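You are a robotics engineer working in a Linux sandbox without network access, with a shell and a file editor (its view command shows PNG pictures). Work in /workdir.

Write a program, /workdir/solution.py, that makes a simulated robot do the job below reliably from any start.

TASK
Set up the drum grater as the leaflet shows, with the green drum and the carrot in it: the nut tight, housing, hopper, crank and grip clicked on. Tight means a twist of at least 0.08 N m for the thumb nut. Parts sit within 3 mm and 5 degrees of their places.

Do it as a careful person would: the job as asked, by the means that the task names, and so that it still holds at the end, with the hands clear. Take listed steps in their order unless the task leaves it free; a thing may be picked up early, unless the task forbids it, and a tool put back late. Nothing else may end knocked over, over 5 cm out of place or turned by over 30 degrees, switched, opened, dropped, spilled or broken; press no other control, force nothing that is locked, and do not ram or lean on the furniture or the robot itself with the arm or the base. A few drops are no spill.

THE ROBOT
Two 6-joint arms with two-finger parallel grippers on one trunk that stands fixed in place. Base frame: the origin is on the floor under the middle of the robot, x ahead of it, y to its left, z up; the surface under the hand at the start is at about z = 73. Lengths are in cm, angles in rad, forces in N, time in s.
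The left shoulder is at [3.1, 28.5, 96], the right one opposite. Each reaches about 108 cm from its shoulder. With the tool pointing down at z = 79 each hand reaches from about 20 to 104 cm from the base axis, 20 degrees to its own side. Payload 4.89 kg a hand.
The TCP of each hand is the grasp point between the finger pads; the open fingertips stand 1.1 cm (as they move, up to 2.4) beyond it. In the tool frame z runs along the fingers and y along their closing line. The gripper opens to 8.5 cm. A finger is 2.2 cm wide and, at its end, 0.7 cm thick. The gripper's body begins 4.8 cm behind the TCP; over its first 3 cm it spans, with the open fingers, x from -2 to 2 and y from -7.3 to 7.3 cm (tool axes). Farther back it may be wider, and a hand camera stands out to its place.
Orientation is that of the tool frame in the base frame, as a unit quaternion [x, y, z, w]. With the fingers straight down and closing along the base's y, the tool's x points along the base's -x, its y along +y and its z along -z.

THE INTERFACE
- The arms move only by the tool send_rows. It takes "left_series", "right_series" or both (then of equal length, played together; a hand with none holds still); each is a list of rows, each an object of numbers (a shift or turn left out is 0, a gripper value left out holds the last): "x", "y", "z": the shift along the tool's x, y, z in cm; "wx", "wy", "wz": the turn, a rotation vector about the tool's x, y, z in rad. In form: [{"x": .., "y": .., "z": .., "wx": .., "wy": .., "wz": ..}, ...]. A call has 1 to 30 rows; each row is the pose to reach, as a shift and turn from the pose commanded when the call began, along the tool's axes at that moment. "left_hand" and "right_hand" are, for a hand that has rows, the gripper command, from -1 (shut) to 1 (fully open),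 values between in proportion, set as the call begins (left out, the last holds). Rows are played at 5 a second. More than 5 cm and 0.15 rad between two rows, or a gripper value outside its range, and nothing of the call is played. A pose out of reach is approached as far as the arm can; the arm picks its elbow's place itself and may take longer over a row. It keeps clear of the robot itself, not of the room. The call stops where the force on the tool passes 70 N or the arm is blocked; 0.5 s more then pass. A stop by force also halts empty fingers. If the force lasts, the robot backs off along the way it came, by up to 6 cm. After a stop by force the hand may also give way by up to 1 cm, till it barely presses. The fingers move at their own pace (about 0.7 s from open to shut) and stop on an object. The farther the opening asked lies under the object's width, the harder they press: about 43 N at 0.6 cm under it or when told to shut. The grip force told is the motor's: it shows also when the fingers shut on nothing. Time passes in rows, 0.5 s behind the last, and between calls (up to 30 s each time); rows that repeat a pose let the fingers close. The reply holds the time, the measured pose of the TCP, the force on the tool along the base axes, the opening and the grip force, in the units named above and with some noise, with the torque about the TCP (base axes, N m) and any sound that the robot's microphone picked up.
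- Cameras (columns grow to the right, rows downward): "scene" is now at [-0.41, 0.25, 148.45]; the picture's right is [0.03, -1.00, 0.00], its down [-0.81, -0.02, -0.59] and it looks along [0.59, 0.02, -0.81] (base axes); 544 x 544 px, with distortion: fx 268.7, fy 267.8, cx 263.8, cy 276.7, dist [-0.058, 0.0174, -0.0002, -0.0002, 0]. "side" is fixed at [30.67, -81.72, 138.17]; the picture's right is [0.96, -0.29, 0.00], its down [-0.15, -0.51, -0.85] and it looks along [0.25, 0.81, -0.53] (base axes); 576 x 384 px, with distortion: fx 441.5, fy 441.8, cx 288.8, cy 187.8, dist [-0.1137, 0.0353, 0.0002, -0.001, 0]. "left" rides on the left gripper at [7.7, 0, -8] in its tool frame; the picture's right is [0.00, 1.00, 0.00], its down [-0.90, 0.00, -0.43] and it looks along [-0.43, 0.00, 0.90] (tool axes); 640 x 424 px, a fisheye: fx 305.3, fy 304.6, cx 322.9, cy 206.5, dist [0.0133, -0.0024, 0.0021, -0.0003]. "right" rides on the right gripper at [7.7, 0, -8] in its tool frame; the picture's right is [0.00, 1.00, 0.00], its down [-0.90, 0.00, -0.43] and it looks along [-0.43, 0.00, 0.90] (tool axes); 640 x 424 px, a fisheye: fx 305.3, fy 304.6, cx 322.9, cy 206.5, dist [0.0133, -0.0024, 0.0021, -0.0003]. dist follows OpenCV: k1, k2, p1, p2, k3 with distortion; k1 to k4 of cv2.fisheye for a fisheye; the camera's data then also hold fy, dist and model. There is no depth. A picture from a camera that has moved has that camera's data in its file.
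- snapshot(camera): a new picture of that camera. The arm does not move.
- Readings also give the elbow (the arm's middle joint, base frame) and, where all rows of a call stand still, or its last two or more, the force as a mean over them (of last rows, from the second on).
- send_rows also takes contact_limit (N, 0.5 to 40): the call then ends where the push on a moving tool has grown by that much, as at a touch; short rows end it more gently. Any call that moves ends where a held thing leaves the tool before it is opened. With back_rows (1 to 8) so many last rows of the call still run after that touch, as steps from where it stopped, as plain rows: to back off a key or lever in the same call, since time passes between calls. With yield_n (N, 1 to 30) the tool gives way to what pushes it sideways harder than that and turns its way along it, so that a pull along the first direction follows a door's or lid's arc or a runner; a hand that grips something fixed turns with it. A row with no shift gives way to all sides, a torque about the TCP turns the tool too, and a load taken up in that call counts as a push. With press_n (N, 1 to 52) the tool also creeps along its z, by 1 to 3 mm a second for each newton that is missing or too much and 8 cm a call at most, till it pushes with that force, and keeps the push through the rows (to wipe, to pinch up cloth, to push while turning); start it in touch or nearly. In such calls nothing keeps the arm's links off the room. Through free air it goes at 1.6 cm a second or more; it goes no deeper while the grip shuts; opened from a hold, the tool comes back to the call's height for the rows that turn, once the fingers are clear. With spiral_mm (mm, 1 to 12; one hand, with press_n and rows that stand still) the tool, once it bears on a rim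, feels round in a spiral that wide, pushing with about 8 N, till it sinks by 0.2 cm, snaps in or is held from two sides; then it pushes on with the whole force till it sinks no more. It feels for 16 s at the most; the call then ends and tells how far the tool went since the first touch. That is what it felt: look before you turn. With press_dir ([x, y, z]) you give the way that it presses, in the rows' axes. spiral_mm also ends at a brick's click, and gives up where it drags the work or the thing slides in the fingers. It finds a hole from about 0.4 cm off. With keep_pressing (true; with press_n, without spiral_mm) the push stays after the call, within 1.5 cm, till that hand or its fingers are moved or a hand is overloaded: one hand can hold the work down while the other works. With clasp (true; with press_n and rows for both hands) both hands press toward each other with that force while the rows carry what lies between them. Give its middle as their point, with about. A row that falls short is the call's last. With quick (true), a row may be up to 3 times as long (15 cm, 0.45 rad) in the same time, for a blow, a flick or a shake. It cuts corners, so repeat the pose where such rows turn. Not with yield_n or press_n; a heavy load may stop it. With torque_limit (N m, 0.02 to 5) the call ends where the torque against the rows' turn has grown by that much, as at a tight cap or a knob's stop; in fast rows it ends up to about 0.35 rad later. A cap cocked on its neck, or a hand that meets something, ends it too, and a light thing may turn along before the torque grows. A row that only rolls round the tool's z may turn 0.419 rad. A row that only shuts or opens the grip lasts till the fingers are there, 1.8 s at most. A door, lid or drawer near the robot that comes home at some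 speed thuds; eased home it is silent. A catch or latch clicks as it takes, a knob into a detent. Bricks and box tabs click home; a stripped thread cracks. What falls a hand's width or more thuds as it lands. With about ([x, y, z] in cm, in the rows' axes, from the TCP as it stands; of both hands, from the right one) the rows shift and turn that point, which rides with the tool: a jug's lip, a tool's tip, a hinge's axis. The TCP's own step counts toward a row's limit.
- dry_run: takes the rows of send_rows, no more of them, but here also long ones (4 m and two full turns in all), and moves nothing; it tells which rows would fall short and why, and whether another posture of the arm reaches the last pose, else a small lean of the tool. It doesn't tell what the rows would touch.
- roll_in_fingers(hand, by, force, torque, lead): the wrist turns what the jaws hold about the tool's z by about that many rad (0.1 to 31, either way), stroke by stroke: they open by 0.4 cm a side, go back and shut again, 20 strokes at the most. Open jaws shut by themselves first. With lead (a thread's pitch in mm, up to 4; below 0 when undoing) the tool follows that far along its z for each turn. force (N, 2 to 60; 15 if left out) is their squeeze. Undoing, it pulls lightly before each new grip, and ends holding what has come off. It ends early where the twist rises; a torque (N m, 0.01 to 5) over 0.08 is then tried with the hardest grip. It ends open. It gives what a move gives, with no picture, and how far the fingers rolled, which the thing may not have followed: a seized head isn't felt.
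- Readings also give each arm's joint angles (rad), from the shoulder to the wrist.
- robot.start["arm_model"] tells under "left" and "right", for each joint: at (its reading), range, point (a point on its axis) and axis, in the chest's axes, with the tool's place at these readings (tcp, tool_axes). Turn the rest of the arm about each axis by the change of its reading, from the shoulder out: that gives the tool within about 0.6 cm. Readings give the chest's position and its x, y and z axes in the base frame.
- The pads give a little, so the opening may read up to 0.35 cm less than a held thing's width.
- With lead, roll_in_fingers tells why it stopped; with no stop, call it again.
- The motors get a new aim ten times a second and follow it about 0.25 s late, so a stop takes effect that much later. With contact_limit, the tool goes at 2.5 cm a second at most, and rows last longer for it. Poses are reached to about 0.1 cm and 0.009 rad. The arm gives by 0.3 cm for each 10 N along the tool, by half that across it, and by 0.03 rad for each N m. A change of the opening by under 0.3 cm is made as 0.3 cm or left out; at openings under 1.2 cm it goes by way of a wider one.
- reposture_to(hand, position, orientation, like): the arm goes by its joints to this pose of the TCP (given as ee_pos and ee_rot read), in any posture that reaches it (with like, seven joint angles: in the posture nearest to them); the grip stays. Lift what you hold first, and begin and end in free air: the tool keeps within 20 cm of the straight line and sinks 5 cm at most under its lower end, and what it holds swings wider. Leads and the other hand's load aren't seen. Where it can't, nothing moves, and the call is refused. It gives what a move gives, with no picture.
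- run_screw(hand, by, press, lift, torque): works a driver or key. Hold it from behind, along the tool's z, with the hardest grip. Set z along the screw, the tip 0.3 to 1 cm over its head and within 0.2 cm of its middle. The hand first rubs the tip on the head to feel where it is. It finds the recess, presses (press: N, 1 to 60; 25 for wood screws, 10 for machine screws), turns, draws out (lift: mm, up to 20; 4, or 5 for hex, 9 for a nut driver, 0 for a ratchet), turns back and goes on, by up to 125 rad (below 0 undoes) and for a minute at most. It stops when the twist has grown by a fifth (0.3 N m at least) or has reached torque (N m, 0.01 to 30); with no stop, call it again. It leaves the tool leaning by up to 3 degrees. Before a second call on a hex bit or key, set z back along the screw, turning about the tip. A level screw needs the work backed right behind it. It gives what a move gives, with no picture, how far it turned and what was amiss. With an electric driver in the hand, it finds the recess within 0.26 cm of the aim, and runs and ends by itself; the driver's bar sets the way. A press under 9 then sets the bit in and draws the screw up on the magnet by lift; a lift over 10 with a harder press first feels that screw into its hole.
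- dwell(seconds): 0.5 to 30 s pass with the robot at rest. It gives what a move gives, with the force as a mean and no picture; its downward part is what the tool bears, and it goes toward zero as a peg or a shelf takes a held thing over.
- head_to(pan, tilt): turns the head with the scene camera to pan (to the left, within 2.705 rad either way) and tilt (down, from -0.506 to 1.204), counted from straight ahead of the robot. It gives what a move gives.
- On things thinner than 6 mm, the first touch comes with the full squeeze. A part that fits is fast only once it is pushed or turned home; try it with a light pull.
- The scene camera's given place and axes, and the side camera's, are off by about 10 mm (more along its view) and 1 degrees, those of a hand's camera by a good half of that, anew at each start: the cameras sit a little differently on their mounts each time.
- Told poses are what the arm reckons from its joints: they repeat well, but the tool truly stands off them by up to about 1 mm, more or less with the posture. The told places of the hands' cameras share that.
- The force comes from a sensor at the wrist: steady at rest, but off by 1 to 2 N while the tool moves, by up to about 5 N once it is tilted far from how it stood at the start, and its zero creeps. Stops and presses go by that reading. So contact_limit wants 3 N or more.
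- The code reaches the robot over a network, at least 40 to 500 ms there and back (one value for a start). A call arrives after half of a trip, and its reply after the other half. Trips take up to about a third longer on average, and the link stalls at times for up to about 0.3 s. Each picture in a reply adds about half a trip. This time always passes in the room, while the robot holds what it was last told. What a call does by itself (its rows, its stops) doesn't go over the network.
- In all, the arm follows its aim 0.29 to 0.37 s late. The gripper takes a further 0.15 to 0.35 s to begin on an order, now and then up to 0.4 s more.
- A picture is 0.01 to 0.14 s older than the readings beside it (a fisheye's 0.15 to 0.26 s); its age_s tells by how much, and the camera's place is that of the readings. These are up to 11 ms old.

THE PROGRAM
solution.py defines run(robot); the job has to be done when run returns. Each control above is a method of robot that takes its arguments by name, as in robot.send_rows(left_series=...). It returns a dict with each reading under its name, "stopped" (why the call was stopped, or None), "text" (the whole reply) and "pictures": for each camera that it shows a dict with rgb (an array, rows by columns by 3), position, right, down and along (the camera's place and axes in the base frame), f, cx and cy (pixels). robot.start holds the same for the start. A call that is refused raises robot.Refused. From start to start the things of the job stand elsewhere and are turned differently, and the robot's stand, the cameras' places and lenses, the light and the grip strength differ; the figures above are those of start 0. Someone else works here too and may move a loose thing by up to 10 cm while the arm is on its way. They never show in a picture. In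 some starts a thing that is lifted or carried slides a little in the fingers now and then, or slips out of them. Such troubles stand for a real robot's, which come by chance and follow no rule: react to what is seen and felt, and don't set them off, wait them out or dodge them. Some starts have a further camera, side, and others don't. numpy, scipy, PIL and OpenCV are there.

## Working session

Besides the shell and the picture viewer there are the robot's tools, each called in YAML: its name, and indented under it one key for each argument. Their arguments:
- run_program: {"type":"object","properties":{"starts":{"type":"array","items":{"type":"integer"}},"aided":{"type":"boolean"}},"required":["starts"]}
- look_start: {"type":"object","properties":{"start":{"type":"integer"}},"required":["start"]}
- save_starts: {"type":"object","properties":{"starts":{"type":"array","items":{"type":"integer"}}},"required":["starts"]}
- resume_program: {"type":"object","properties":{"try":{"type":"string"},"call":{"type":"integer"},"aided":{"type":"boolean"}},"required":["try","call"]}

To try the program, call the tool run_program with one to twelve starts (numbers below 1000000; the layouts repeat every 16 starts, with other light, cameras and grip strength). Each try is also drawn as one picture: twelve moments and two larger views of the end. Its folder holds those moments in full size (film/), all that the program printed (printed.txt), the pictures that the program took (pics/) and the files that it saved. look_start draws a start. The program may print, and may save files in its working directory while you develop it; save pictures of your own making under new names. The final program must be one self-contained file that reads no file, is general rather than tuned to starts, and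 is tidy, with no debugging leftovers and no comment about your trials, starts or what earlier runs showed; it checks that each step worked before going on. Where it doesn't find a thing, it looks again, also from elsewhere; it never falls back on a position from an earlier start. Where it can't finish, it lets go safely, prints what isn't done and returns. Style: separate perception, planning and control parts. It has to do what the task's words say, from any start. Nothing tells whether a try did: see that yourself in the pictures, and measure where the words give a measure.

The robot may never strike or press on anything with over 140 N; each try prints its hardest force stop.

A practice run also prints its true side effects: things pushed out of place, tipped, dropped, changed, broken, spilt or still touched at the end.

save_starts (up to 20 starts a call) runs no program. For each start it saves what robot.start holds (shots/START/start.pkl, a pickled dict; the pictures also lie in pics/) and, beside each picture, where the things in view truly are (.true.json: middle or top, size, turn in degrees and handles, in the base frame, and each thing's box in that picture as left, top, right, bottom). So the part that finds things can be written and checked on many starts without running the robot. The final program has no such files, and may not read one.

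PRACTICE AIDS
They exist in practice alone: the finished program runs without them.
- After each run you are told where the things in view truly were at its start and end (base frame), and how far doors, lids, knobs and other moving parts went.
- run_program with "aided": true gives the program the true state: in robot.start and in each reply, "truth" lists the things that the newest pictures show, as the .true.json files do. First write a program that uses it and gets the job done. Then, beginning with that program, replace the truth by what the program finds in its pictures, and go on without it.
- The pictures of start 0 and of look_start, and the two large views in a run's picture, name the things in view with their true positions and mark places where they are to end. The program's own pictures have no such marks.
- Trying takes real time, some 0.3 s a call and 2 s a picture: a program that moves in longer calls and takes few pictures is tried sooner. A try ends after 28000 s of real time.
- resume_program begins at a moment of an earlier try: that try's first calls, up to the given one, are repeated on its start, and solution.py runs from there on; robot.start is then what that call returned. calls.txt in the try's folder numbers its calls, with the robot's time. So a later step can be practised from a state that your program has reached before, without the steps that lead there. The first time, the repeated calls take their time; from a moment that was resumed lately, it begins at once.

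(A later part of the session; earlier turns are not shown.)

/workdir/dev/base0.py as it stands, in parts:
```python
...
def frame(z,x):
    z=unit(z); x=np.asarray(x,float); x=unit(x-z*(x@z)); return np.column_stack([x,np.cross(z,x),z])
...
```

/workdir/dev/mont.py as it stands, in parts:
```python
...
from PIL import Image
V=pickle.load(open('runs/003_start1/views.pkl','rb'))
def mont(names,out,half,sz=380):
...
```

```bash
mkdir -p /workdir/src; cd /workdir; cat > src/00_head.py <<'EOF'
"""Sets up the drum grater as its leaflet shows.

Parts of the program:
  shapes      the forms of the parts and of the gripper
  perception  finds the parts in the cameras' pictures by their edges and colours
  planning    arm kinematics, clearances, grasps and paths
  control     moves, grasps and force-guided insertions
  job         the leaflet's steps, each checked before the next

Lengths are in cm, angles in rad, forces in N. A pose is a 4x4 matrix.
"""
import itertools

import cv2
import numpy as np
from scipy.spatial.transform import Rotation

X, Y, Z = np.eye(3)
DEG = np.pi / 180


def unit(v):
    v = np.asarray(v, float)
    return v / max(np.linalg.norm(v), 1e-12)


def pose(rotation=None, position=(0, 0, 0)):
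    T = np.eye(4)
    if rotation is not None:
        T[:3, :3] = rotation
    T[:3, 3] = position
    return T


def shift(x, y=None, z=None):
    return pose(None, x if y is None else (x, y, z))


def turn(vector, about=(0, 0, 0)):
    """The turn by a rotation vector about a point."""
    R = cv2.Rodrigues(np.asarray(vector, float))[0]
    return pose(R, np.asarray(about, float) - R @ about)


def inverse(T):
    return pose(T[:3, :3].T, -T[:3, :3].T @ T[:3, 3])


def carry(T, points):
    return points @ T[:3, :3].T + T[:3, 3]


def rotation_vector(T):
    return Rotation.from_matrix(T[:3, :3]).as_rotvec()


def axes(z, x):
    """The rotation with this z axis whose x axis lies nearest to x."""
    z = unit(z)
    x = unit(x - z * np.dot(x, z))
    return np.column_stack([x, np.cross(z, x), z])


def angle_between(a, b):
    return float(np.arccos(np.clip(np.dot(unit(a), unit(b)), -1, 1)))


def swing(a, b):
    """The rotation vector of the least turn that takes direction a to direction b."""
    return unit(np.cross(a, b)) * angle_between(a, b)


def apart(A, B):
    """The distance and the angle between two poses."""
    cosine = (np.sum(A[:3, :3] * B[:3, :3]) - 1) / 2
    return float(np.linalg.norm(A[:3, 3] - B[:3, 3])), float(np.arccos(np.clip(cosine, -1, 1)))
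EOF
cat > src/10_solid.py <<'EOF'


# ---------------------------------------------------------------- shapes

class Solid:
    """A turned or four-sided body, given by its outline around its own z axis.

    The outline lists (radius, z) or (half x, half y, z), anticlockwise: outward along the
    bottom, up the outside, and inward along the top."""

    def __init__(self, outline, colour, at=None, sides=32):
        rows = np.array(outline, float)
        if rows.shape[1] == 2:
            a = np.arange(sides) * 2 * np.pi / sides
            ring = np.column_stack([np.cos(a), np.sin(a)]) * (1 + (np.pi / sides) ** 2 / 3)
            rows = rows[:, [0, 0, 1]]
        else:
            ring = np.array([[1, -1], [1, 1], [-1, 1], [-1, -1]], float)
        corners = np.zeros((len(rows), len(ring), 3))
        corners[..., :2] = rows[:, None, :2] * ring
        corners[..., 2] = rows[:, None, 2]
        self.corners = corners if at is None else carry(at, corners)
        self.closed = np.array_equal(rows[0], rows[-1])
        self.colour = colour
        ahead = np.roll(self.corners, -1, axis=1)
        self.quads = np.stack([self.corners[:-1], ahead[:-1], ahead[1:], self.corners[1:]], axis=2)
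        normals = np.cross(self.quads[:, :, 2] - self.quads[:, :, 0], self.quads[:, :, 3] - self.quads[:, :, 1])
        self.normals = normals / np.linalg.norm(normals, axis=2, keepdims=True)

    def edges(self):
        """Both ends of every edge and the normals of the two faces that meet in it."""
        quads, normals = self.quads, self.normals
        first = 0 if self.closed else 1
        below = np.roll(normals, 1, axis=0)
        around = np.stack([quads[:, :, 0], quads[:, :, 1], normals, below], axis=2)[first:]
        upward = np.stack([quads[:, :, 0], quads[:, :, 3], normals, np.roll(normals, 1, axis=1)], axis=2)
        upward = upward[np.linalg.norm(upward[:, :, 2] - upward[:, :, 3], axis=2) > 1e-6]
        return np.concatenate([around.reshape(-1, 4, 3), upward])


class Shape:
    """Solids joined into one part, with points along its edges and over its surface."""

    def __init__(self, solids, spacing=0.3, folds=1):
        self.folds = folds
        quads = np.concatenate([s.quads.reshape(-1, 4, 3) for s in solids])
        normals = np.concatenate([s.normals.reshape(-1, 3) for s in solids])
        colours = np.concatenate([np.full(s.normals[..., 0].size, s.colour) for s in solids])
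        self.quads, self.quad_normals = quads, normals
        self.corners = np.unique(quads.reshape(-1, 3).round(3), axis=0)
        self.centre = (self.corners.min(0) + self.corners.max(0)) / 2
        self.radius = float(np.linalg.norm(self.corners - self.centre, axis=1).max())
        self._sample_edges(np.concatenate([s.edges() for s in solids]), spacing)
        self._sample_faces(quads, normals, colours)

    def _sample_edges(self, edges, spacing):
        lengths = np.linalg.norm(edges[:, 1] - edges[:, 0], axis=1)
        counts = np.maximum(1, np.round(lengths / spacing)).astype(int)
        index = np.repeat(np.arange(len(edges)), counts)
        share = (np.concatenate([np.arange(n) for n in counts]) + 0.5) / counts[index]
        edges = edges[index]
        self.edge_points = edges[:, 0] + share[:, None] * (edges[:, 1] - edges[:, 0])
        self.edge_ways = (edges[:, 1] - edges[:, 0]) / np.maximum(lengths[index, None], 1e-9)
        self.edge_faces = edges[:, 2:]
        self.edge_lengths = lengths[index] / counts[index] / spacing
        self.edge_sharp = np.sum(edges[:, 2] * edges[:, 3], axis=1) < np.cos(40 * DEG)

    def _sample_faces(self, quads, normals, colours, count=400):
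        area = np.linalg.norm(np.cross(quads[:, 2] - quads[:, 0], quads[:, 3] - quads[:, 1]), axis=1)
        random = np.random.default_rng(0)
        index = random.choice(len(quads), count, p=area / area.sum())
        u, v = random.uniform(0.1, 0.9, (2, count, 1))
        q = quads[index]
        self.face_points = (q[:, 0] * (1 - u) + q[:, 1] * u) * (1 - v) + (q[:, 3] * (1 - u) + q[:, 2] * u) * v
        self.face_normals, self.face_colours = normals[index], colours[index]

    def hides(self, eye, points, margin=0.12):
        """Which points lie behind this shape as seen from the eye, all in the shape's frame."""
        quads = (self.quads - eye).astype(np.float32)
        depth = np.sum(quads[:, 0] * self.quad_normals, axis=1)
        quads, normals, depth = quads[depth < 0], self.quad_normals[depth < 0], depth[depth < 0]
        rays = points - eye
        far = np.linalg.norm(rays, axis=1)
        rays = (rays / far[:, None]).astype(np.float32)
        walls = np.cross(quads, np.roll(quads, -1, axis=1))
        walls /= np.maximum(np.linalg.norm(walls, axis=2, keepdims=True), 1e-9)
        inside = (rays @ walls.transpose(1, 2, 0)).max(axis=0) < 1e-6
        ray, quad = np.nonzero(inside)
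        slope = np.sum(rays[ray] * normals[quad], axis=1)
        before = (slope * far[ray] - depth[quad] < -0.01) & (slope * (far[ray] - margin) < depth[quad])
        hidden = np.zeros(len(points), bool)
        hidden[ray[before]] = True
        return hidden

    def seen_edges(self, eye):
        """The edge points that show from the eye, and how much each of them counts."""
        facing = np.einsum('ijk,ik->ij', self.edge_faces, eye - self.edge_points) > 0
        outline = facing[:, 0] != facing[:, 1]
        index = np.nonzero(outline | (self.edge_sharp & facing[:, 0]))[0]
        index = index[~self.hides(eye, self.edge_points[index])]
        return index, np.where(outline[index], 1.0, 0.5) * self.edge_lengths[index]

    def seen_faces(self, eye):
        rays = eye - self.face_points
        facing = np.sum(self.face_normals * rays, axis=1) > 0.25 * np.linalg.norm(rays, axis=1)
        index = np.nonzero(facing)[0]
        return index[~self.hides(eye, self.face_points[index])]
EOF
cat > dev/shapes_param.py <<'EOF'
# parametric shapes for measuring
RED,GREEN,ORANGE,BLACK,WOOD,PALE,ANY,YELLOW=range(8)
def box(a,b,z0,z1,col,at=None): return Solid([(0,0,z0),(a,b,z0),(a,b,z1),(0,0,z1)],col,at)
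def rounded(a,b,z0,z1,r,n=3):
    t=np.linspace(0,np.pi/2,n+1)
    return [(0,0,z0)]+[(a-r+r*np.sin(k),b-r+r*np.sin(k),z0+r-r*np.cos(k)) for k in t]+[(a-r+r*np.cos(k),b-r+r*np.cos(k),z1-r+r*np.sin(k)) for k in t]+[(0,0,z1)]
def tube(ri,ro,z0,z1): return [(ri,z0),(ro,z0),(ro,z1),(ri,z1),(ri,z0)]
def duct(ai,bi,ao,bo,z0,z1): return [(ai,bi,z0),(ao,bo,z0),(ao,bo,z1),(ai,bi,z1),(ai,bi,z0)]
ZX=pose(axes(X,Y))
P={}
def reg(**kw):
    def d(f): P[f.__name__]=(f,kw); return f
    return d
@reg(cx=-5.,a=9.,b=5.5,z0=.15,z1=1.4,r=.35,rx=-8.2,ri=3.3,ro=3.6,rz=1.8,pa=1.6,pb=1.4,pz=7.1,ta=1.2,tb=.8,tz=8.6,c=.2,top=8.9)
def stand(p):
    return [Solid(rounded(p.a,p.b,p.z0,p.z1,p.r),RED,shift(p.cx,0,0)),Solid(tube(p.ri,p.ro,p.z1,p.rz),RED,shift(p.rx,0,0)),
      box(p.pa,p.pb,p.z1,p.pz,RED),Solid([(0,0,p.pz),(p.ta,p.tb,p.pz),(p.ta,p.tb,p.tz),(p.ta-p.c,p.tb-p.c,p.top),(0,0,p.top)],ANY)]
@reg(ro=3.05,ri=2.7,x0=-4.,x1=4.5,xe=3.7,rh=1.1,ca=2.1,ci=1.8,ct=8.4,sa=1.55,sb=1.15,sai=1.25,sbi=.85,sz=-5.1,sx=0.)
def housing(p):
    return [Solid([(p.ri,p.x0),(p.ro,p.x0),(p.ro,p.x1),(p.rh,p.x1),(p.rh,p.xe),(p.ri,p.xe),(p.ri,p.x0)],RED,ZX),
      Solid(duct(p.ci,p.ci,p.ca,p.ca,2.15,p.ct),RED),Solid(duct(p.sai,p.sbi,p.sa,p.sb,p.sz,-2.75),RED,shift(p.sx,0,0))]
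@reg(fr=2.9,fi=2.3,fz=1.1,r=2.55,ez=8.3,er=2.6,e1=8.8,sr=.7,sz=10.6,q=.5,qz=11.8,tr=.38,tz=12.8)
def drum(p):
    return [Solid([(0,p.ez),(p.fi,p.ez),(p.fi,0),(p.fr,0),(p.fr,p.fz),(p.r,p.fz),(p.r,p.ez),(p.er,p.ez),(p.er,p.e1-.1),(p.er-.15,p.e1),(p.sr,p.e1),(p.sr,p.sz),(0,p.sz)],GREEN),
      box(p.q,p.q,p.sz,p.qz,GREEN),Solid([(0,p.qz),(p.tr,p.qz),(p.tr,p.tz-.12),(p.tr-.12,p.tz),(0,p.tz)],ANY,sides=16)]
@reg(ro=1.55,ri=.75,rn=1.05,zf=.8,h=1.6)
def bush(p): return [Solid([(p.ri,0),(p.rn,0),(p.rn,p.zf),(p.ro,p.zf),(p.ro,p.h),(p.ri,p.h),(p.ri,0)],PALE)]
@reg(a=1.,q=.53,h=1.2,w=.55,z0=.2,z1=1.,L=7.2,px=6.6,pr=.4,pz=2.8)
def crank(p):
    return [Solid(duct(p.q,p.q,p.a,p.a,0,p.h),PALE),box((p.L-p.a)/2,p.w,p.z0,p.z1,PALE,shift((p.L+p.a)/2,0,0)),
      Solid([(0,p.z1),(p.pr,p.z1),(p.pr,p.pz-.2),(p.pr-.12,p.pz),(0,p.pz)],PALE,shift(p.px,0,0),sides=16)]
@reg(r0=1.3,r=1.4,z1=.2,z2=1.3,rt=1.3,h=1.8)
def nut(p): return [Solid([(0,1.2),(.4,1.2),(.4,0),(p.r0,0),(p.r,p.z1),(p.r,p.z2),(p.rt,p.h),(0,p.h)],RED)]
@reg(ri=.45,r0=.85,r1=1.08,z1=.3,rm=1.05,r2=1.15,z2=2.8,r3=.7,h=3.5)
def grip(p): return [Solid([(0,2.),(p.ri,2.),(p.ri,0),(p.r0,0),(p.r1,p.z1),(p.rm,1.8),(p.r2,p.z2),(p.r3,p.h),(0,p.h)],BLACK)]
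@reg(s=2.4,si=2.15,zs=1.,t=2.9,ti=2.65,h=3.6,n=1.8,zn=1.0)
def hopper(p): return [Solid([(p.si,p.si,0),(p.s,p.s,0),(p.s,p.s,p.zs),(p.t,p.t,p.h),(p.ti,p.ti,p.h),(p.n,p.n,p.zn),(p.si,p.si,p.zn),(p.si,p.si,0)],PALE)]
@reg(r0=1.25,r1=1.35,r2=1.45,r3=1.38,h=3.6)
def carrot(p): return [Solid([(0,0),(p.r0,0),(p.r1,.3),(p.r2,3.3),(p.r3,p.h),(0,p.h)],ORANGE)]
@reg(a=1.6,z=6.,rn=.9,r1=1.15,r2=1.3,r3=1.3,r4=1.1,r5=.7,h=8.4)
def pusher(p): return [box(p.a,p.a,0,p.z,WOOD),Solid([(0,p.z),(p.rn,p.z),(p.rn,6.4),(p.r1,6.8),(p.r2,7.2),(p.r3,7.7),(p.r4,8.1),(p.r5,p.h-.07),(0,p.h)],WOOD,sides=24)]
@reg(r0=3.1,r1=3.3,z1=1.,ro=4.45,ri=4.2,h=4.,rb=2.9,zb=.3)
def bowl(p): return [Solid([(0,0),(p.r0,0),(p.r1,p.z1),(p.ro,p.h),(p.ri,p.h),(p.rb,p.zb),(0,p.zb)],PALE,sides=48)]
EOF
cat > src/20_view.py <<'EOF'


# ---------------------------------------------------------------- perception

MOUNT = pose(axes([-0.4295, 0, 0.9031], Y), [7.695, 0, -7.93])   # a hand's camera in its tool frame


class Mount:
    """Where a camera truly sits, relative to the place that is told for it."""

    def __init__(self):
        self.error = np.eye(4)


class View:
    """One picture, with the geometry of its camera."""

    def __init__(self, picture, mount):
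        self.rgb = np.asarray(picture['rgb'], np.uint8)
        self.told = pose(axes(picture['along'], np.asarray(picture['right'], float)), picture['position'])
        self.mount = mount
        self.focal = np.array([picture['f'], picture.get('fy', picture['f'])], float)
        self.middle = np.array([picture['cx'], picture['cy']], float)
        self.dist = np.concatenate([np.ravel(picture.get('dist', [])), np.zeros(5)])
        self.fisheye = picture.get('model') == 'fisheye'
        self.smooth = cv2.GaussianBlur(self.rgb.astype(np.float32), (0, 0), 0.7)
        self.usable = np.zeros(self.rgb.shape[:2], np.uint8)
        self.usable[3:-3, 3:-3] = 1

    @property
    def camera(self):
        return self.told @ self.mount.error

    @property
    def tool(self):
        return self.told @ inverse(MOUNT)

    def pixels(self, local):
        """Where points given in the camera's frame show; those behind it fall far outside."""
        k = self.dist
        depth = np.maximum(local[..., 2:], 1e-3)
        flat = local[..., :2] / depth
        r2 = np.minimum(np.sum(flat * flat, axis=-1, keepdims=True), 1e6 if self.fisheye else 3.0)
        if self.fisheye:
            r = np.sqrt(r2) + 1e-9
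            a = np.arctan(r)
            a2 = a * a
            flat = flat * (a / r * (1 + a2 * (k[0] + a2 * (k[1] + a2 * (k[2] + a2 * k[3])))))
        else:
            flat = flat * (1 + r2 * (k[0] + r2 * (k[1] + r2 * k[4])))
        return flat * self.focal + self.middle

    def project(self, points):
        return self.pixels(carry(inverse(self.camera), points))

    def shows(self, pixels):
        height, width = self.usable.shape
        columns = np.clip(np.round(pixels[..., 0]), 0, width - 1).astype(int)
        rows = np.clip(np.round(pixels[..., 1]), 0, height - 1).astype(int)
        return self.usable[rows, columns] > 0

    def steps(self, pixels, normals, reach):
        """How strongly the colour changes along each normal, in half-pixel steps."""
        offsets = np.arange(-reach - 0.5, reach + 0.75, 0.5)
        along = normals[:, ::-1] * [1, -1]
        lines = pixels[:, None] + offsets[None, :, None] * normals[:, None]
        profile = 0
        for side in (-1.2, 0, 1.2):
            where = (lines + side * along[:, None]).astype(np.float32)
            profile = profile + cv2.remap(self.smooth, where, None, cv2.INTER_LINEAR, borderMode=cv2.BORDER_REPLICATE)
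        return offsets[1:-1], np.linalg.norm(profile[:, 2:] - profile[:, :-2], axis=2) / 3


class Trace:
    """The edges of a shape at a pose in one view, and the picture's edges near them."""

    def __init__(self, shape, T, view, reach, blockers=()):
        camera = view.camera
        self.index, self.weights = shape.seen_edges(carry(inverse(T), camera[:3, 3]))
        self.points = carry(T, shape.edge_points[self.index])
        keep = view.shows(view.project(self.points))
        self.share = self.weights[keep].sum() / max(self.weights.sum(), 1e-9)
        for other, where in blockers:
            back = inverse(where)
            keep[keep] = ~other.hides(carry(back, camera[:3, 3]), carry(back, self.points[keep]))
        self.index, self.weights, self.points = self.index[keep], self.weights[keep], self.points[keep]
        self.local = carry(inverse(camera), self.points)
        self.pixels = view.pixels(self.local)
        motion = np.stack([view.pixels(self.local + 1e-3 * d) - self.pixels for d in (X, Y, Z)], axis=2) / 1e-3
        ways = shape.edge_ways[self.index] @ (camera[:3, :3].T @ T[:3, :3]).T
        tangents = np.einsum('ijk,ik->ij', motion, ways)
        size = np.linalg.norm(tangents, axis=1) + 1e-9
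        self.normals = tangents[:, ::-1] * [1, -1] / size[:, None]
        self.weights = self.weights * np.minimum(1, size / np.linalg.norm(motion[:, 0], axis=1))
        self.slopes = np.einsum('ij,ijk->ik', self.normals, motion)
        self.gaps = self.strength = np.zeros((len(self.index), 1))
        if len(self.index):
            offsets, steps = view.steps(self.pixels, self.normals, reach)
            before, here, after = steps[:, :-2], steps[:, 1:-1], steps[:, 2:]
            peak = (here >= before) & (here > after)
            self.gaps = offsets[1:-1] + 0.25 * (after - before) / np.maximum(2 * here - before - after, 1e-6) * peak
            self.strength = peak * here ** 2 / (here ** 2 + 8.0 ** 2)

    def match(self, blur):
        """For each point the distance to its likeliest edge in pixels, and how well that fits."""
        fit = self.strength * np.exp(-0.5 * (self.gaps / blur) ** 2)
        best = fit.argmax(axis=1)
        rows = np.arange(len(fit))
        return self.gaps[rows, best], fit[rows, best]
EOF
cat > dev/lib.py <<'EOF'
import glob,pickle,sys,json,time,os
for _f in sorted(glob.glob('/workdir/src/[0-9]*.py')):
    if _f.split('/')[-1][:2]<=os.environ.get('UPTO','99'): exec(compile(open(_f).read(),_f,'exec'))
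from PIL import Image
np.set_printoptions(precision=3,suppress=True,linewidth=200)
def overlay(view,items,sz=380,pad=12,centre=None,half=None):
    tr=[Trace(s,T,view,3) for s,T in items]
    px=np.concatenate([t.pixels for t in tr])
    if centre is None:
        if len(px)==0: return np.zeros((sz,sz,3),np.uint8)
        centre=(px.min(0)+px.max(0))/2; half=(px.max(0)-px.min(0)).max()/2+pad
    k=sz/(2*half)
    M=np.array([[k,0,sz/2-k*centre[0]],[0,k,sz/2-k*centre[1]]])
    im=cv2.warpAffine(view.rgb,M,(sz,sz),flags=cv2.INTER_CUBIC)
    for t in tr:
        g,f=t.match(1.0)
        for p,q in zip(t.pixels@M[:,:2].T+M[:,2],f):
            cv2.circle(im,(int(p[0]*16),int(p[1]*16)),18,(0,255,0) if q>.25 else (0,90,255),-1,cv2.LINE_AA,4)
    return im[::-1,::-1].copy()
def sheet(ims,path,cols=5):
    h,w=ims[0].shape[:2]; rows=-(-len(ims)//cols)
    W=np.zeros((rows*h,cols*w,3),np.uint8)
    for i,m in enumerate(ims): W[i//cols*h:i//cols*h+h,i%cols*w:i%cols*w+w]=m
    Image.fromarray(W).save(path)
EOF
cat > dev/measure.py <<'EOF'
exec(open('/workdir/dev/lib.py').read())
exec(open('/workdir/dev/shapes_param.py').read())
from types import SimpleNamespace as NS
V=pickle.load(open('runs/003_start1/views.pkl','rb'))
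mounts={'left':Mount(),'right':Mount()}
views={}
for n,h,az,el,p,_ in V:
    v=View(p,mounts[h]); v.hand=h
    v.usable[255:,:225]=0; v.usable[255:,415:]=0
    views.setdefault({'post':'stand','shaft':'drum'}.get(n,n),[]).append(v)
def yawp(x,y,z,a): return pose(turn(Z*a*DEG)[:3,:3],(x,y,z))
def build(n,par): return Shape(P[n][0](NS(**par)),spacing=0.2)
import types
def edge_pts(n,par,ref):
    # same sampling as ref
    e=np.concatenate([s.edges() for s in P[n][0](NS(**par))])
    if len(e)!=ref['n']: return None
    e=e[ref['idx']]
    return e[:,0]+ref['sh'][:,None]*(e[:,1]-e[:,0])
def refsamp(n,par):
    e=np.concatenate([s.edges() for s in P[n][0](NS(**par))])
    L=np.linalg.norm(e[:,1]-e[:,0],axis=1); c=np.maximum(1,np.round(L/0.2)).astype(int)
    idx=np.repeat(np.arange(len(e)),c); sh=(np.concatenate([np.arange(k) for k in c])+.5)/c[idx]
    return dict(n=len(e),idx=idx,sh=sh)
def joint(state,names,blurs,fit_mount=True,fit_shape=True,sig=0.1,fixed={}):
    for blur in blurs:
        off={}; k=12
        for n in names: off[n]=k; k+=6+len(state[n]['par'])
        H=np.zeros((k,k)); g=np.zeros(k); sc={}
        for n in names:
            st=state[n]; sh=build(n,st['par']); T=st['T']; ref=refsamp(n,st['par']); keys=list(st['par'])
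            D=[]
            for kk in keys:
                q=dict(st['par']); q[kk]+=1e-4; e=edge_pts(n,q,ref)
                D.append(np.zeros_like(sh.edge_points) if e is None or not fit_shape or kk in fixed.get(n,()) else (e-sh.edge_points)/1e-4)
            D=np.array(D); c=carry(T,sh.centre); s=[]
            for v in views[n]:
                t=Trace(sh,T,v,int(2.5*blur+1)); gap,fit=t.match(blur); w=t.weights*fit/blur**2
                G=t.slopes@v.camera[:3,:3].T
                J=np.zeros((len(gap),k)); o=off[n]
                J[:,o:o+3]=G; J[:,o+3:o+6]=np.cross(t.points-c,G)
                J[:,o+6:o+6+len(keys)]=np.einsum('kij,ij->ik',D[:,t.index],G@T[:3,:3])
                m=0 if v.hand=='left' else 6
                if fit_mount: J[:,m:m+3]=-t.slopes; J[:,m+3:m+6]=-np.cross(t.local,t.slopes)
                H+=J.T@(J*w[:,None]); g+=J.T@(w*gap); s.append((t.weights*t.match(0.8)[1]).sum()/max(t.weights.sum(),1e-9))
            sc[n]=np.round(s,2)
            H[o:o+6,o:o+6]+=np.diag([1,1,1,30,30,30.])*3
            if st.get('flat'):
                H[o+3,o+3]+=1e7; H[o+4,o+4]+=1e7
            if st.get('z') is not None: H[o+2,o+2]+=1e4; g[o+2]+=1e4*(st['z']-T[2,3])
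            for i,kk in enumerate(keys):
                H[o+6+i,o+6+i]+=1/sig**2+100; g[o+6+i]+=(P[n][1][kk]-st['par'][kk])/sig**2
        H[:12,:12]+=np.diag([1,1,1,1e3,1e3,1e3]*2)*4
        d=np.linalg.solve(H,g)
        for h,m in (('left',0),('right',6)): mounts[h].error=mounts[h].error@shift(d[m:m+3])@turn(d[m+3:m+6])
        for n in names:
            st=state[n]; o=off[n]; c=carry(st['T'],build(n,st['par']).centre)
            st['T']=shift(d[o:o+3])@turn(d[o+3:o+6],c)@st['T']
            for i,kk in enumerate(list(st['par'])): st['par'][kk]+=d[o+6+i]
    for n in names: print(n,sc[n],state[n]['T'][:3,3],{k:round(float(v),2) for k,v in state[n]['par'].items()})
    for h in mounts: print(h,mounts[h].error[:3,3],rotation_vector(mounts[h].error)/DEG)
def show(state,names,path,sz=320):
    sheet([overlay(v,[(build(n,state[n]['par']),state[n]['T'])],sz) for n in names for v in views[n][:5]],path)
def save(state): pickle.dump((state,{h:m.error for h,m in mounts.items()}),open('dev/measure.pkl','wb'))
def load():
    s,m=pickle.load(open('dev/measure.pkl','rb'))
    for h in m: mounts[h].error=m[h]
    return s
EOF
cat > dev/m1.py <<'EOF'
exec(open('/workdir/dev/measure.py').read())
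def lying(c,az,tilt,mid,roll=0):
    z=np.array([np.cos(az*DEG)*np.sin(tilt*DEG),np.sin(az*DEG)*np.sin(tilt*DEG),np.cos(tilt*DEG)])
    R=axes(z,np.cross(Z,z))@turn(Z*roll*DEG)[:3,:3]; return pose(R,np.array(c)-R@mid)
S={n:dict(par=dict(P[n][1]),flat=True) for n in P}
S['stand']['T']=yawp(56.4,-2.5,74.2,-90); S['bowl']['T']=yawp(38.6,14.6,74.2,0); S['carrot']['T']=yawp(65.2,38.8,74.2,0)
S['pusher']['T']=yawp(40.4,4.3,74.2,62); S['nut']['T']=yawp(71.8,1.3,73,0); S['hopper']['T']=yawp(52.2,-19.5,74.2,93); S['bush']['T']=yawp(53,-35.8,74.2,0)
S['crank']['T']=yawp(51.9,-25,75,-90)
S['housing']['T']=lying([67.5,-8.3,77],125,97,np.array([.25,0,1.65])); S['grip']['T']=lying([35.4,-18.8,75.3],-78,88,Z*1.75); S['drum']['T']=lying([49.9,29.6,78.2],-90,90,Z*6.4)
for n in ('housing','grip','drum'): S[n]['flat']=False
for n in ('stand','bowl','carrot','pusher','hopper','bush'): S[n]['z']=74.2
S['crank']['z']=75;S['nut']['z']=73
joint(S,['bowl','carrot','pusher','nut','hopper','bush'],[12,12,8,8,6,6,4,4,3,3,2,2],fit_shape=False)
joint(S,list(S),[10,8,6,6,4,4,3,3,2],fit_mount=False,fit_shape=False)
save(S); show(S,['stand','housing','drum','crank','hopper'],'pics/o1.png')
EOF
time python3 dev/m1.py
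```

```text
bowl [0.61 0.7  0.71 0.67 0.67] [38.535 14.596 74.188] {'r0': 3.1, 'r1': 3.3, 'z1': 1.0, 'ro': 4.45, 'ri': 4.2, 'h': 4.0, 'rb': 2.9, 'zb': 0.3}
carrot [0.56 0.41 0.43 0.49 0.55] [65.153 38.737 74.165] {'r0': 1.25, 'r1': 1.35, 'r2': 1.45, 'r3': 1.38, 'h': 3.6}
pusher [0.48 0.42 0.32 0.5  0.33] [40.355  4.315 74.25 ] {'a': 1.6, 'z': 6.0, 'rn': 0.9, 'r1': 1.15, 'r2': 1.3, 'r3': 1.3, 'r4': 1.1, 'r5': 0.7, 'h': 8.4}
nut [0.59 0.23 0.34 0.23 0.41] [71.742  1.286 72.975] {'r0': 1.3, 'r': 1.4, 'z1': 0.2, 'z2': 1.3, 'rt': 1.3, 'h': 1.8}
hopper [0.72 0.5  0.51 0.58 0.51] [ 52.244 -19.432  74.188] {'s': 2.4, 'si': 2.15, 'zs': 1.0, 't': 2.9, 'ti': 2.65, 'h': 3.6, 'n': 1.8, 'zn': 1.0}
bush [0.34 0.49 0.36 0.51 0.52] [ 53.072 -35.735  74.203] {'ro': 1.55, 'ri': 0.75, 'rn': 1.05, 'zf': 0.8, 'h': 1.6}
left [ 0.215  0.333 -0.588] [ 0.017  0.777 -0.011]
right [0.028 0.415 0.339] [ 0.577 -0.029 -0.095]
stand [0.44 0.37 0.41 0.43 0.36 0.5  0.37 0.43 0.45 0.3 ] [56.343 -2.515 74.186] {'cx': -5.0, 'a': 9.0, 'b': 5.5, 'z0': 0.15, 'z1': 1.4, 'r': 0.35, 'rx': -8.2, 'ri': 3.3, 'ro': 3.6, 'rz': 1.8, 'pa': 1.6, 'pb': 1.4, 'pz': 7.1, 'ta': 1.2, 'tb': 0.8, 'tz': 8.6, 'c': 0.2, 'top': 8.9}
housing [0.42 0.35 0.25 0.33 0.27] [68.551 -9.372 77.132] {'ro': 3.05, 'ri': 2.7, 'x0': -4.0, 'x1': 4.5, 'xe': 3.7, 'rh': 1.1, 'ca': 2.1, 'ci': 1.8, 'ct': 8.4, 'sa': 1.55, 'sb': 1.15, 'sai': 1.25, 'sbi': 0.85, 'sz': -5.1, 'sx': 0.0}
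drum [0.42 0.48 0.33 0.49 0.44 0.36 0.46 0.46 0.54 0.32] [49.834 35.971 78.105] {'fr': 2.9, 'fi': 2.3, 'fz': 1.1, 'r': 2.55, 'ez': 8.3, 'er': 2.6, 'e1': 8.8, 'sr': 0.7, 'sz': 10.6, 'q': 0.5, 'qz': 11.8, 'tr': 0.38, 'tz': 12.8}
bush [0.34 0.49 0.35 0.52 0.52] [ 53.072 -35.735  74.203] {'ro': 1.55, 'ri': 0.75, 'rn': 1.05, 'zf': 0.8, 'h': 1.6}
crank [0.39 0.26 0.36 0.43 0.36] [ 51.953 -24.863  74.953] {'a': 1.0, 'q': 0.53, 'h': 1.2, 'w': 0.55, 'z0': 0.2, 'z1': 1.0, 'L': 7.2, 'px': 6.6, 'pr': 0.4, 'pz': 2.8}
nut [0.57 0.23 0.33 0.23 0.39] [71.741  1.287 72.976] {'r0': 1.3, 'r': 1.4, 'z1': 0.2, 'z2': 1.3, 'rt': 1.3, 'h': 1.8}
grip [0.57 0.49 0.62 0.62 0.57] [ 35.115 -16.957  75.228] {'ri': 0.45, 'r0': 0.85, 'r1': 1.08, 'z1': 0.3, 'rm': 1.05, 'r2': 1.15, 'z2': 2.8, 'r3': 0.7, 'h': 3.5}
hopper [0.72 0.5  0.51 0.58 0.5 ] [ 52.244 -19.432  74.189] {'s': 2.4, 'si': 2.15, 'zs': 1.0, 't': 2.9, 'ti': 2.65, 'h': 3.6, 'n': 1.8, 'zn': 1.0}
carrot [0.56 0.37 0.41 0.44 0.51] [65.153 38.737 74.167] {'r0': 1.25, 'r1': 1.35, 'r2': 1.45, 'r3': 1.38, 'h': 3.6}
pusher [0.49 0.39 0.33 0.48 0.33] [40.355  4.314 74.247] {'a': 1.6, 'z': 6.0, 'rn': 0.9, 'r1': 1.15, 'r2': 1.3, 'r3': 1.3, 'r4': 1.1, 'r5': 0.7, 'h': 8.4}
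bowl [0.61 0.69 0.71 0.67 0.68] [38.535 14.596 74.188] {'r0': 3.1, 'r1': 3.3, 'z1': 1.0, 'ro': 4.45, 'ri': 4.2, 'h': 4.0, 'rb': 2.9, 'zb': 0.3}
left [ 0.215  0.333 -0.588] [ 0.017  0.777 -0.011]
right [0.028 0.415 0.339] [ 0.577 -0.029 -0.095]
real	0m5.574s
user	0m8.650s
sys	0m0.387s
```

View /workdir/pics/o1.png

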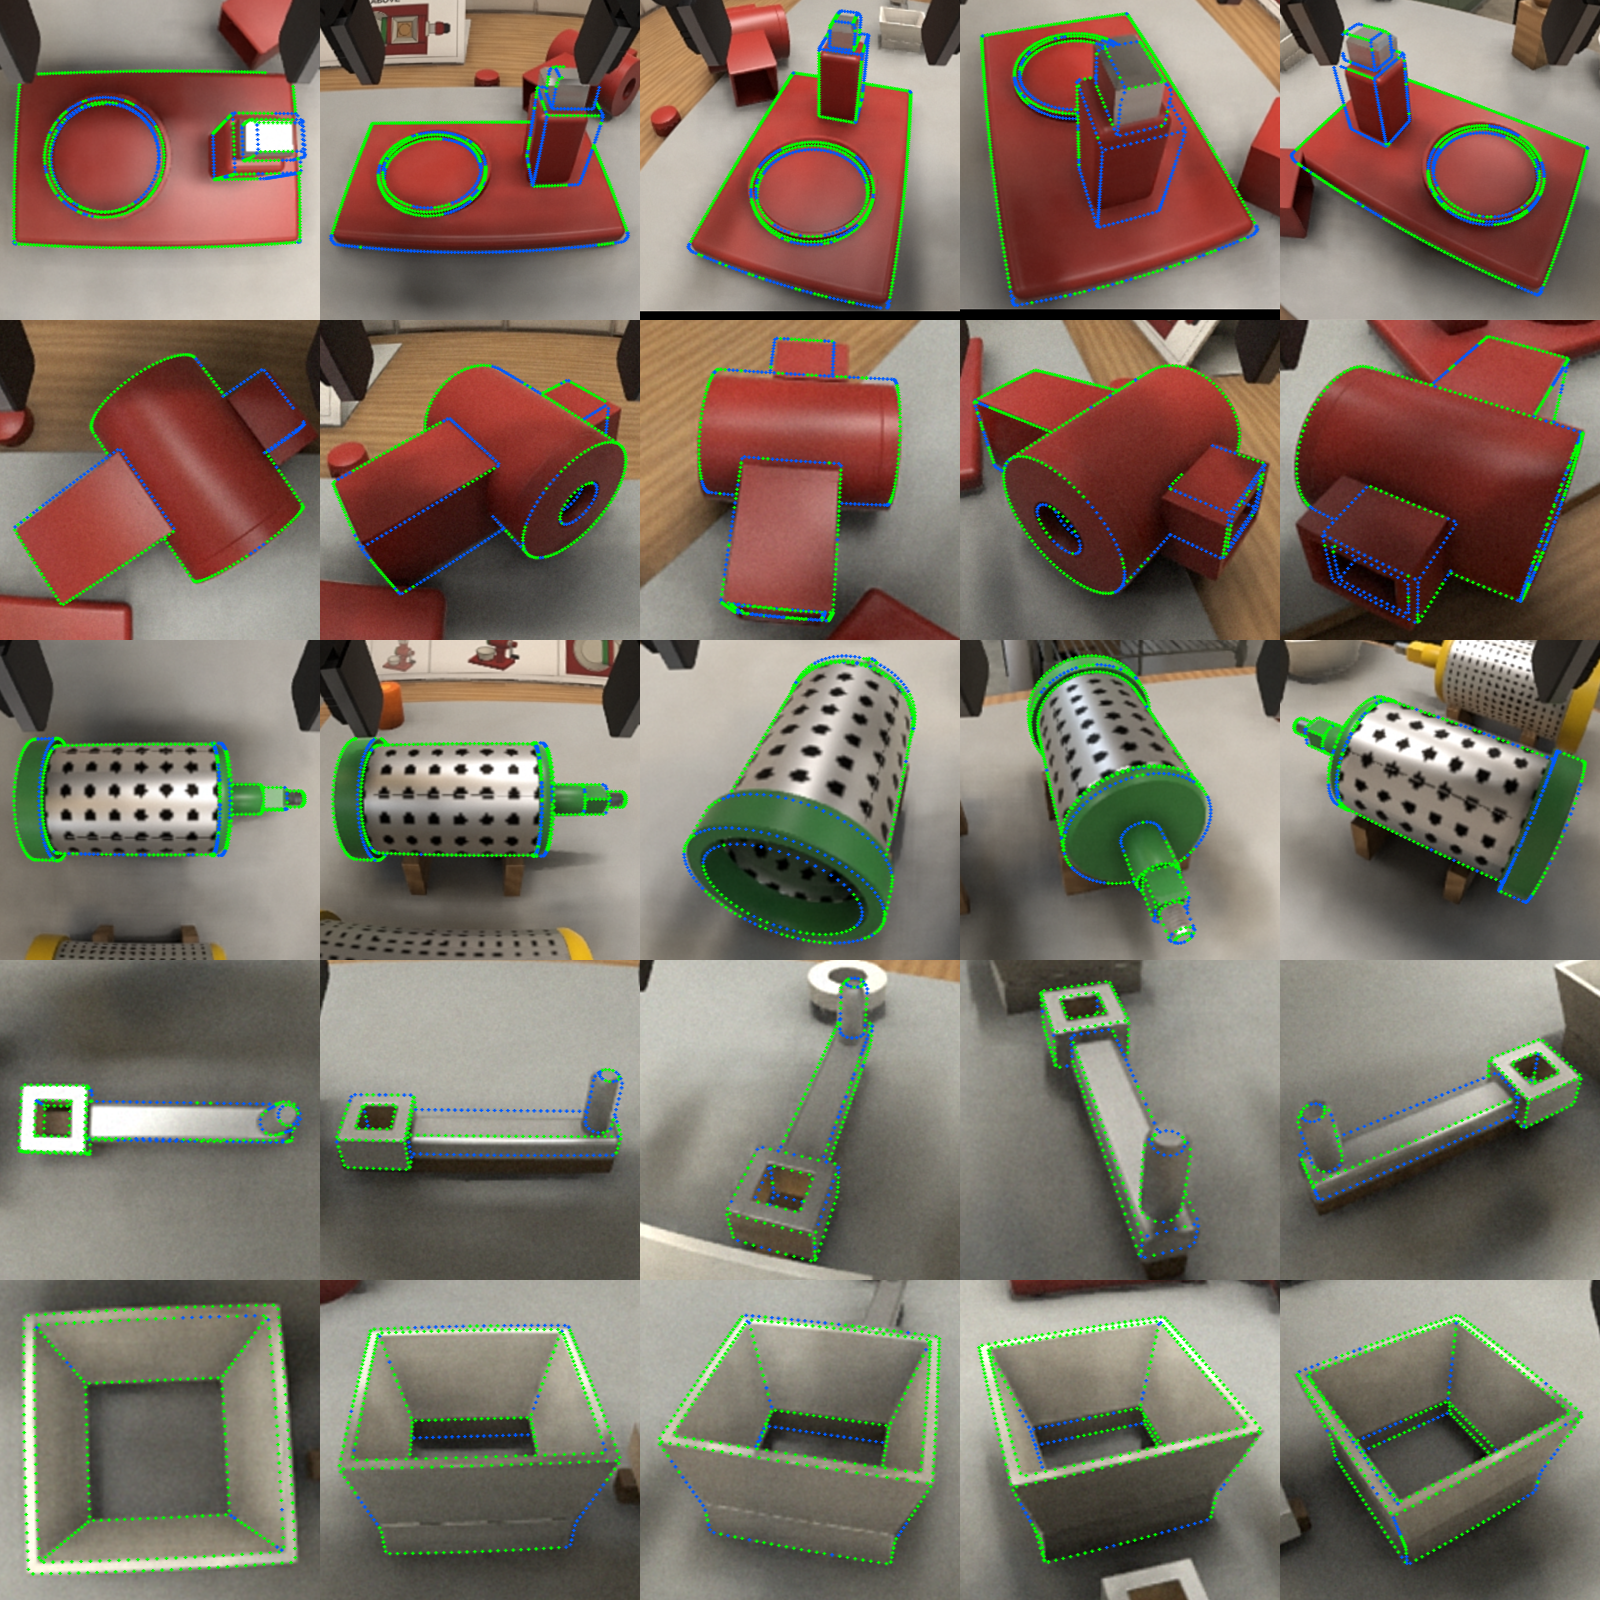

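```bash
cd /workdir; export OPENBLAS_NUM_THREADS=1; cat > dev/m2.py <<'EOF'
exec(open('/workdir/dev/measure.py').read())
S=load()
def setp(n,**k): P[n][1].update(k); S[n]['par'].update(k)
setp('stand',cx=-4.5,rx=-7.7,z0=.3,pa=1.5,pb=1.4); S['stand']['T']=S['stand']['T']@shift(-.5,0,0)
setp('housing',sx=.55,sa=1.5,sb=1.1,sai=1.22,sbi=.82)
setp('crank',w=.5,px=6.6,z0=.2,z1=1.0)
S['crank']['T']=shift(0,0,0)@S['crank']['T']
joint(S,list(S),[4,3,3,2,2],fit_shape=False,fit_mount=False)
joint(S,list(S),[3,3,2.5,2,2,2,1.5,1.5,1.5,1.5,1.2,1.2,1,1,1,1,1,1,1],sig=0.3)
pickle.dump((S,{h:m.error for h,m in mounts.items()}),open('dev/measure2.pkl','wb'))
sheet([overlay(views[n][i],[(build(n,S[n]['par']),S[n]['T'])],320) for n,l in dict(stand=(1,6,8),housing=(0,4),drum=(2,6),crank=(1,3),hopper=(1,),bush=(1,3),nut=(2,),grip=(1,2),carrot=(2,),pusher=(2,1),bowl=(2,1)).items() for i in l],'pics/o1.png')
EOF
time python3 dev/m2.py | tail -13
```

```text
stand [0.62 0.63 0.68 0.66 0.67 0.66 0.61 0.59 0.68 0.61] [56.311 -2.007 74.199] {'cx': -4.48, 'a': 8.96, 'b': 5.46, 'z0': 0.18, 'z1': 1.46, 'r': 0.41, 'rx': -7.48, 'ri': 3.31, 'ro': 3.72, 'rz': 1.83, 'pa': 1.38, 'pb': 1.29, 'pz': 6.88, 'ta': 1.2, 'tb': 0.79, 'tz': 8.48, 'c': 0.19, 'top': 8.79}
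housing [0.72 0.59 0.74 0.67 0.61] [68.544 -9.323 77.129] {'ro': 2.98, 'ri': 2.79, 'x0': -3.9, 'x1': 4.39, 'xe': 3.65, 'rh': 1.2, 'ca': 1.94, 'ci': 1.95, 'ct': 8.09, 'sa': 1.79, 'sb': 1.37, 'sai': 1.38, 'sbi': 1.0, 'sz': -5.09, 'sx': 0.49}
drum [0.68 0.71 0.71 0.65 0.65 0.64 0.72 0.56 0.59 0.7 ] [49.836 35.947 78.086] {'fr': 2.87, 'fi': 2.42, 'fz': 1.21, 'r': 2.58, 'ez': 8.17, 'er': 2.52, 'e1': 8.78, 'sr': 0.73, 'sz': 10.58, 'q': 0.5, 'qz': 11.67, 'tr': 0.36, 'tz': 12.76}
bush [0.86 0.63 0.52 0.67 0.76] [ 53.061 -35.744  74.198] {'ro': 1.53, 'ri': 0.77, 'rn': 0.82, 'zf': 0.75, 'h': 1.5}
crank [0.7  0.64 0.46 0.59 0.69] [ 51.942 -25.02   74.995] {'a': 0.95, 'q': 0.54, 'h': 1.11, 'w': 0.44, 'z0': -0.1, 'z1': 0.72, 'L': 6.88, 'px': 6.21, 'pr': 0.37, 'pz': 2.67}
nut [0.67 0.58 0.86 0.57 0.83] [71.742  1.271 72.994] {'r0': 1.43, 'r': 1.42, 'z1': 0.21, 'z2': 0.81, 'rt': 1.3, 'h': 1.47}
grip [0.75 0.71 0.82 0.66 0.57] [ 35.108 -17.003  75.175] {'ri': 0.52, 'r0': 0.81, 'r1': 1.0, 'z1': 0.29, 'rm': 0.99, 'r2': 1.07, 'z2': 2.81, 'r3': 0.68, 'h': 3.4}
hopper [0.73 0.59 0.67 0.63 0.59] [ 52.236 -19.43   74.2  ] {'s': 2.28, 'si': 2.04, 'zs': 1.26, 't': 2.8, 'ti': 2.57, 'h': 3.44, 'n': 1.69, 'zn': 1.13}
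carrot [0.67 0.69 0.78 0.75 0.82] [65.154 38.741 74.192] {'r0': 1.41, 'r1': 1.42, 'r2': 1.43, 'r3': 1.35, 'h': 3.48}
pusher [0.56 0.57 0.6  0.64 0.53] [40.336  4.318 74.228] {'a': 1.59, 'z': 6.06, 'rn': 0.8, 'r1': 1.24, 'r2': 1.3, 'r3': 1.32, 'r4': 1.2, 'r5': 0.72, 'h': 8.43}
bowl [0.72 0.78 0.79 0.71 0.71] [38.524 14.59  74.206] {'r0': 3.15, 'r1': 3.44, 'z1': 1.19, 'ro': 4.49, 'ri': 4.22, 'h': 3.92, 'rb': 2.79, 'zb': 0.31}
left [ 0.277  0.2   -0.598] [-0.301  0.548  0.178]
right [0.008 0.156 0.915] [-0.403  0.046 -0.286]
real	0m6.685s
user	0m6.388s
sys	0m0.316s
```

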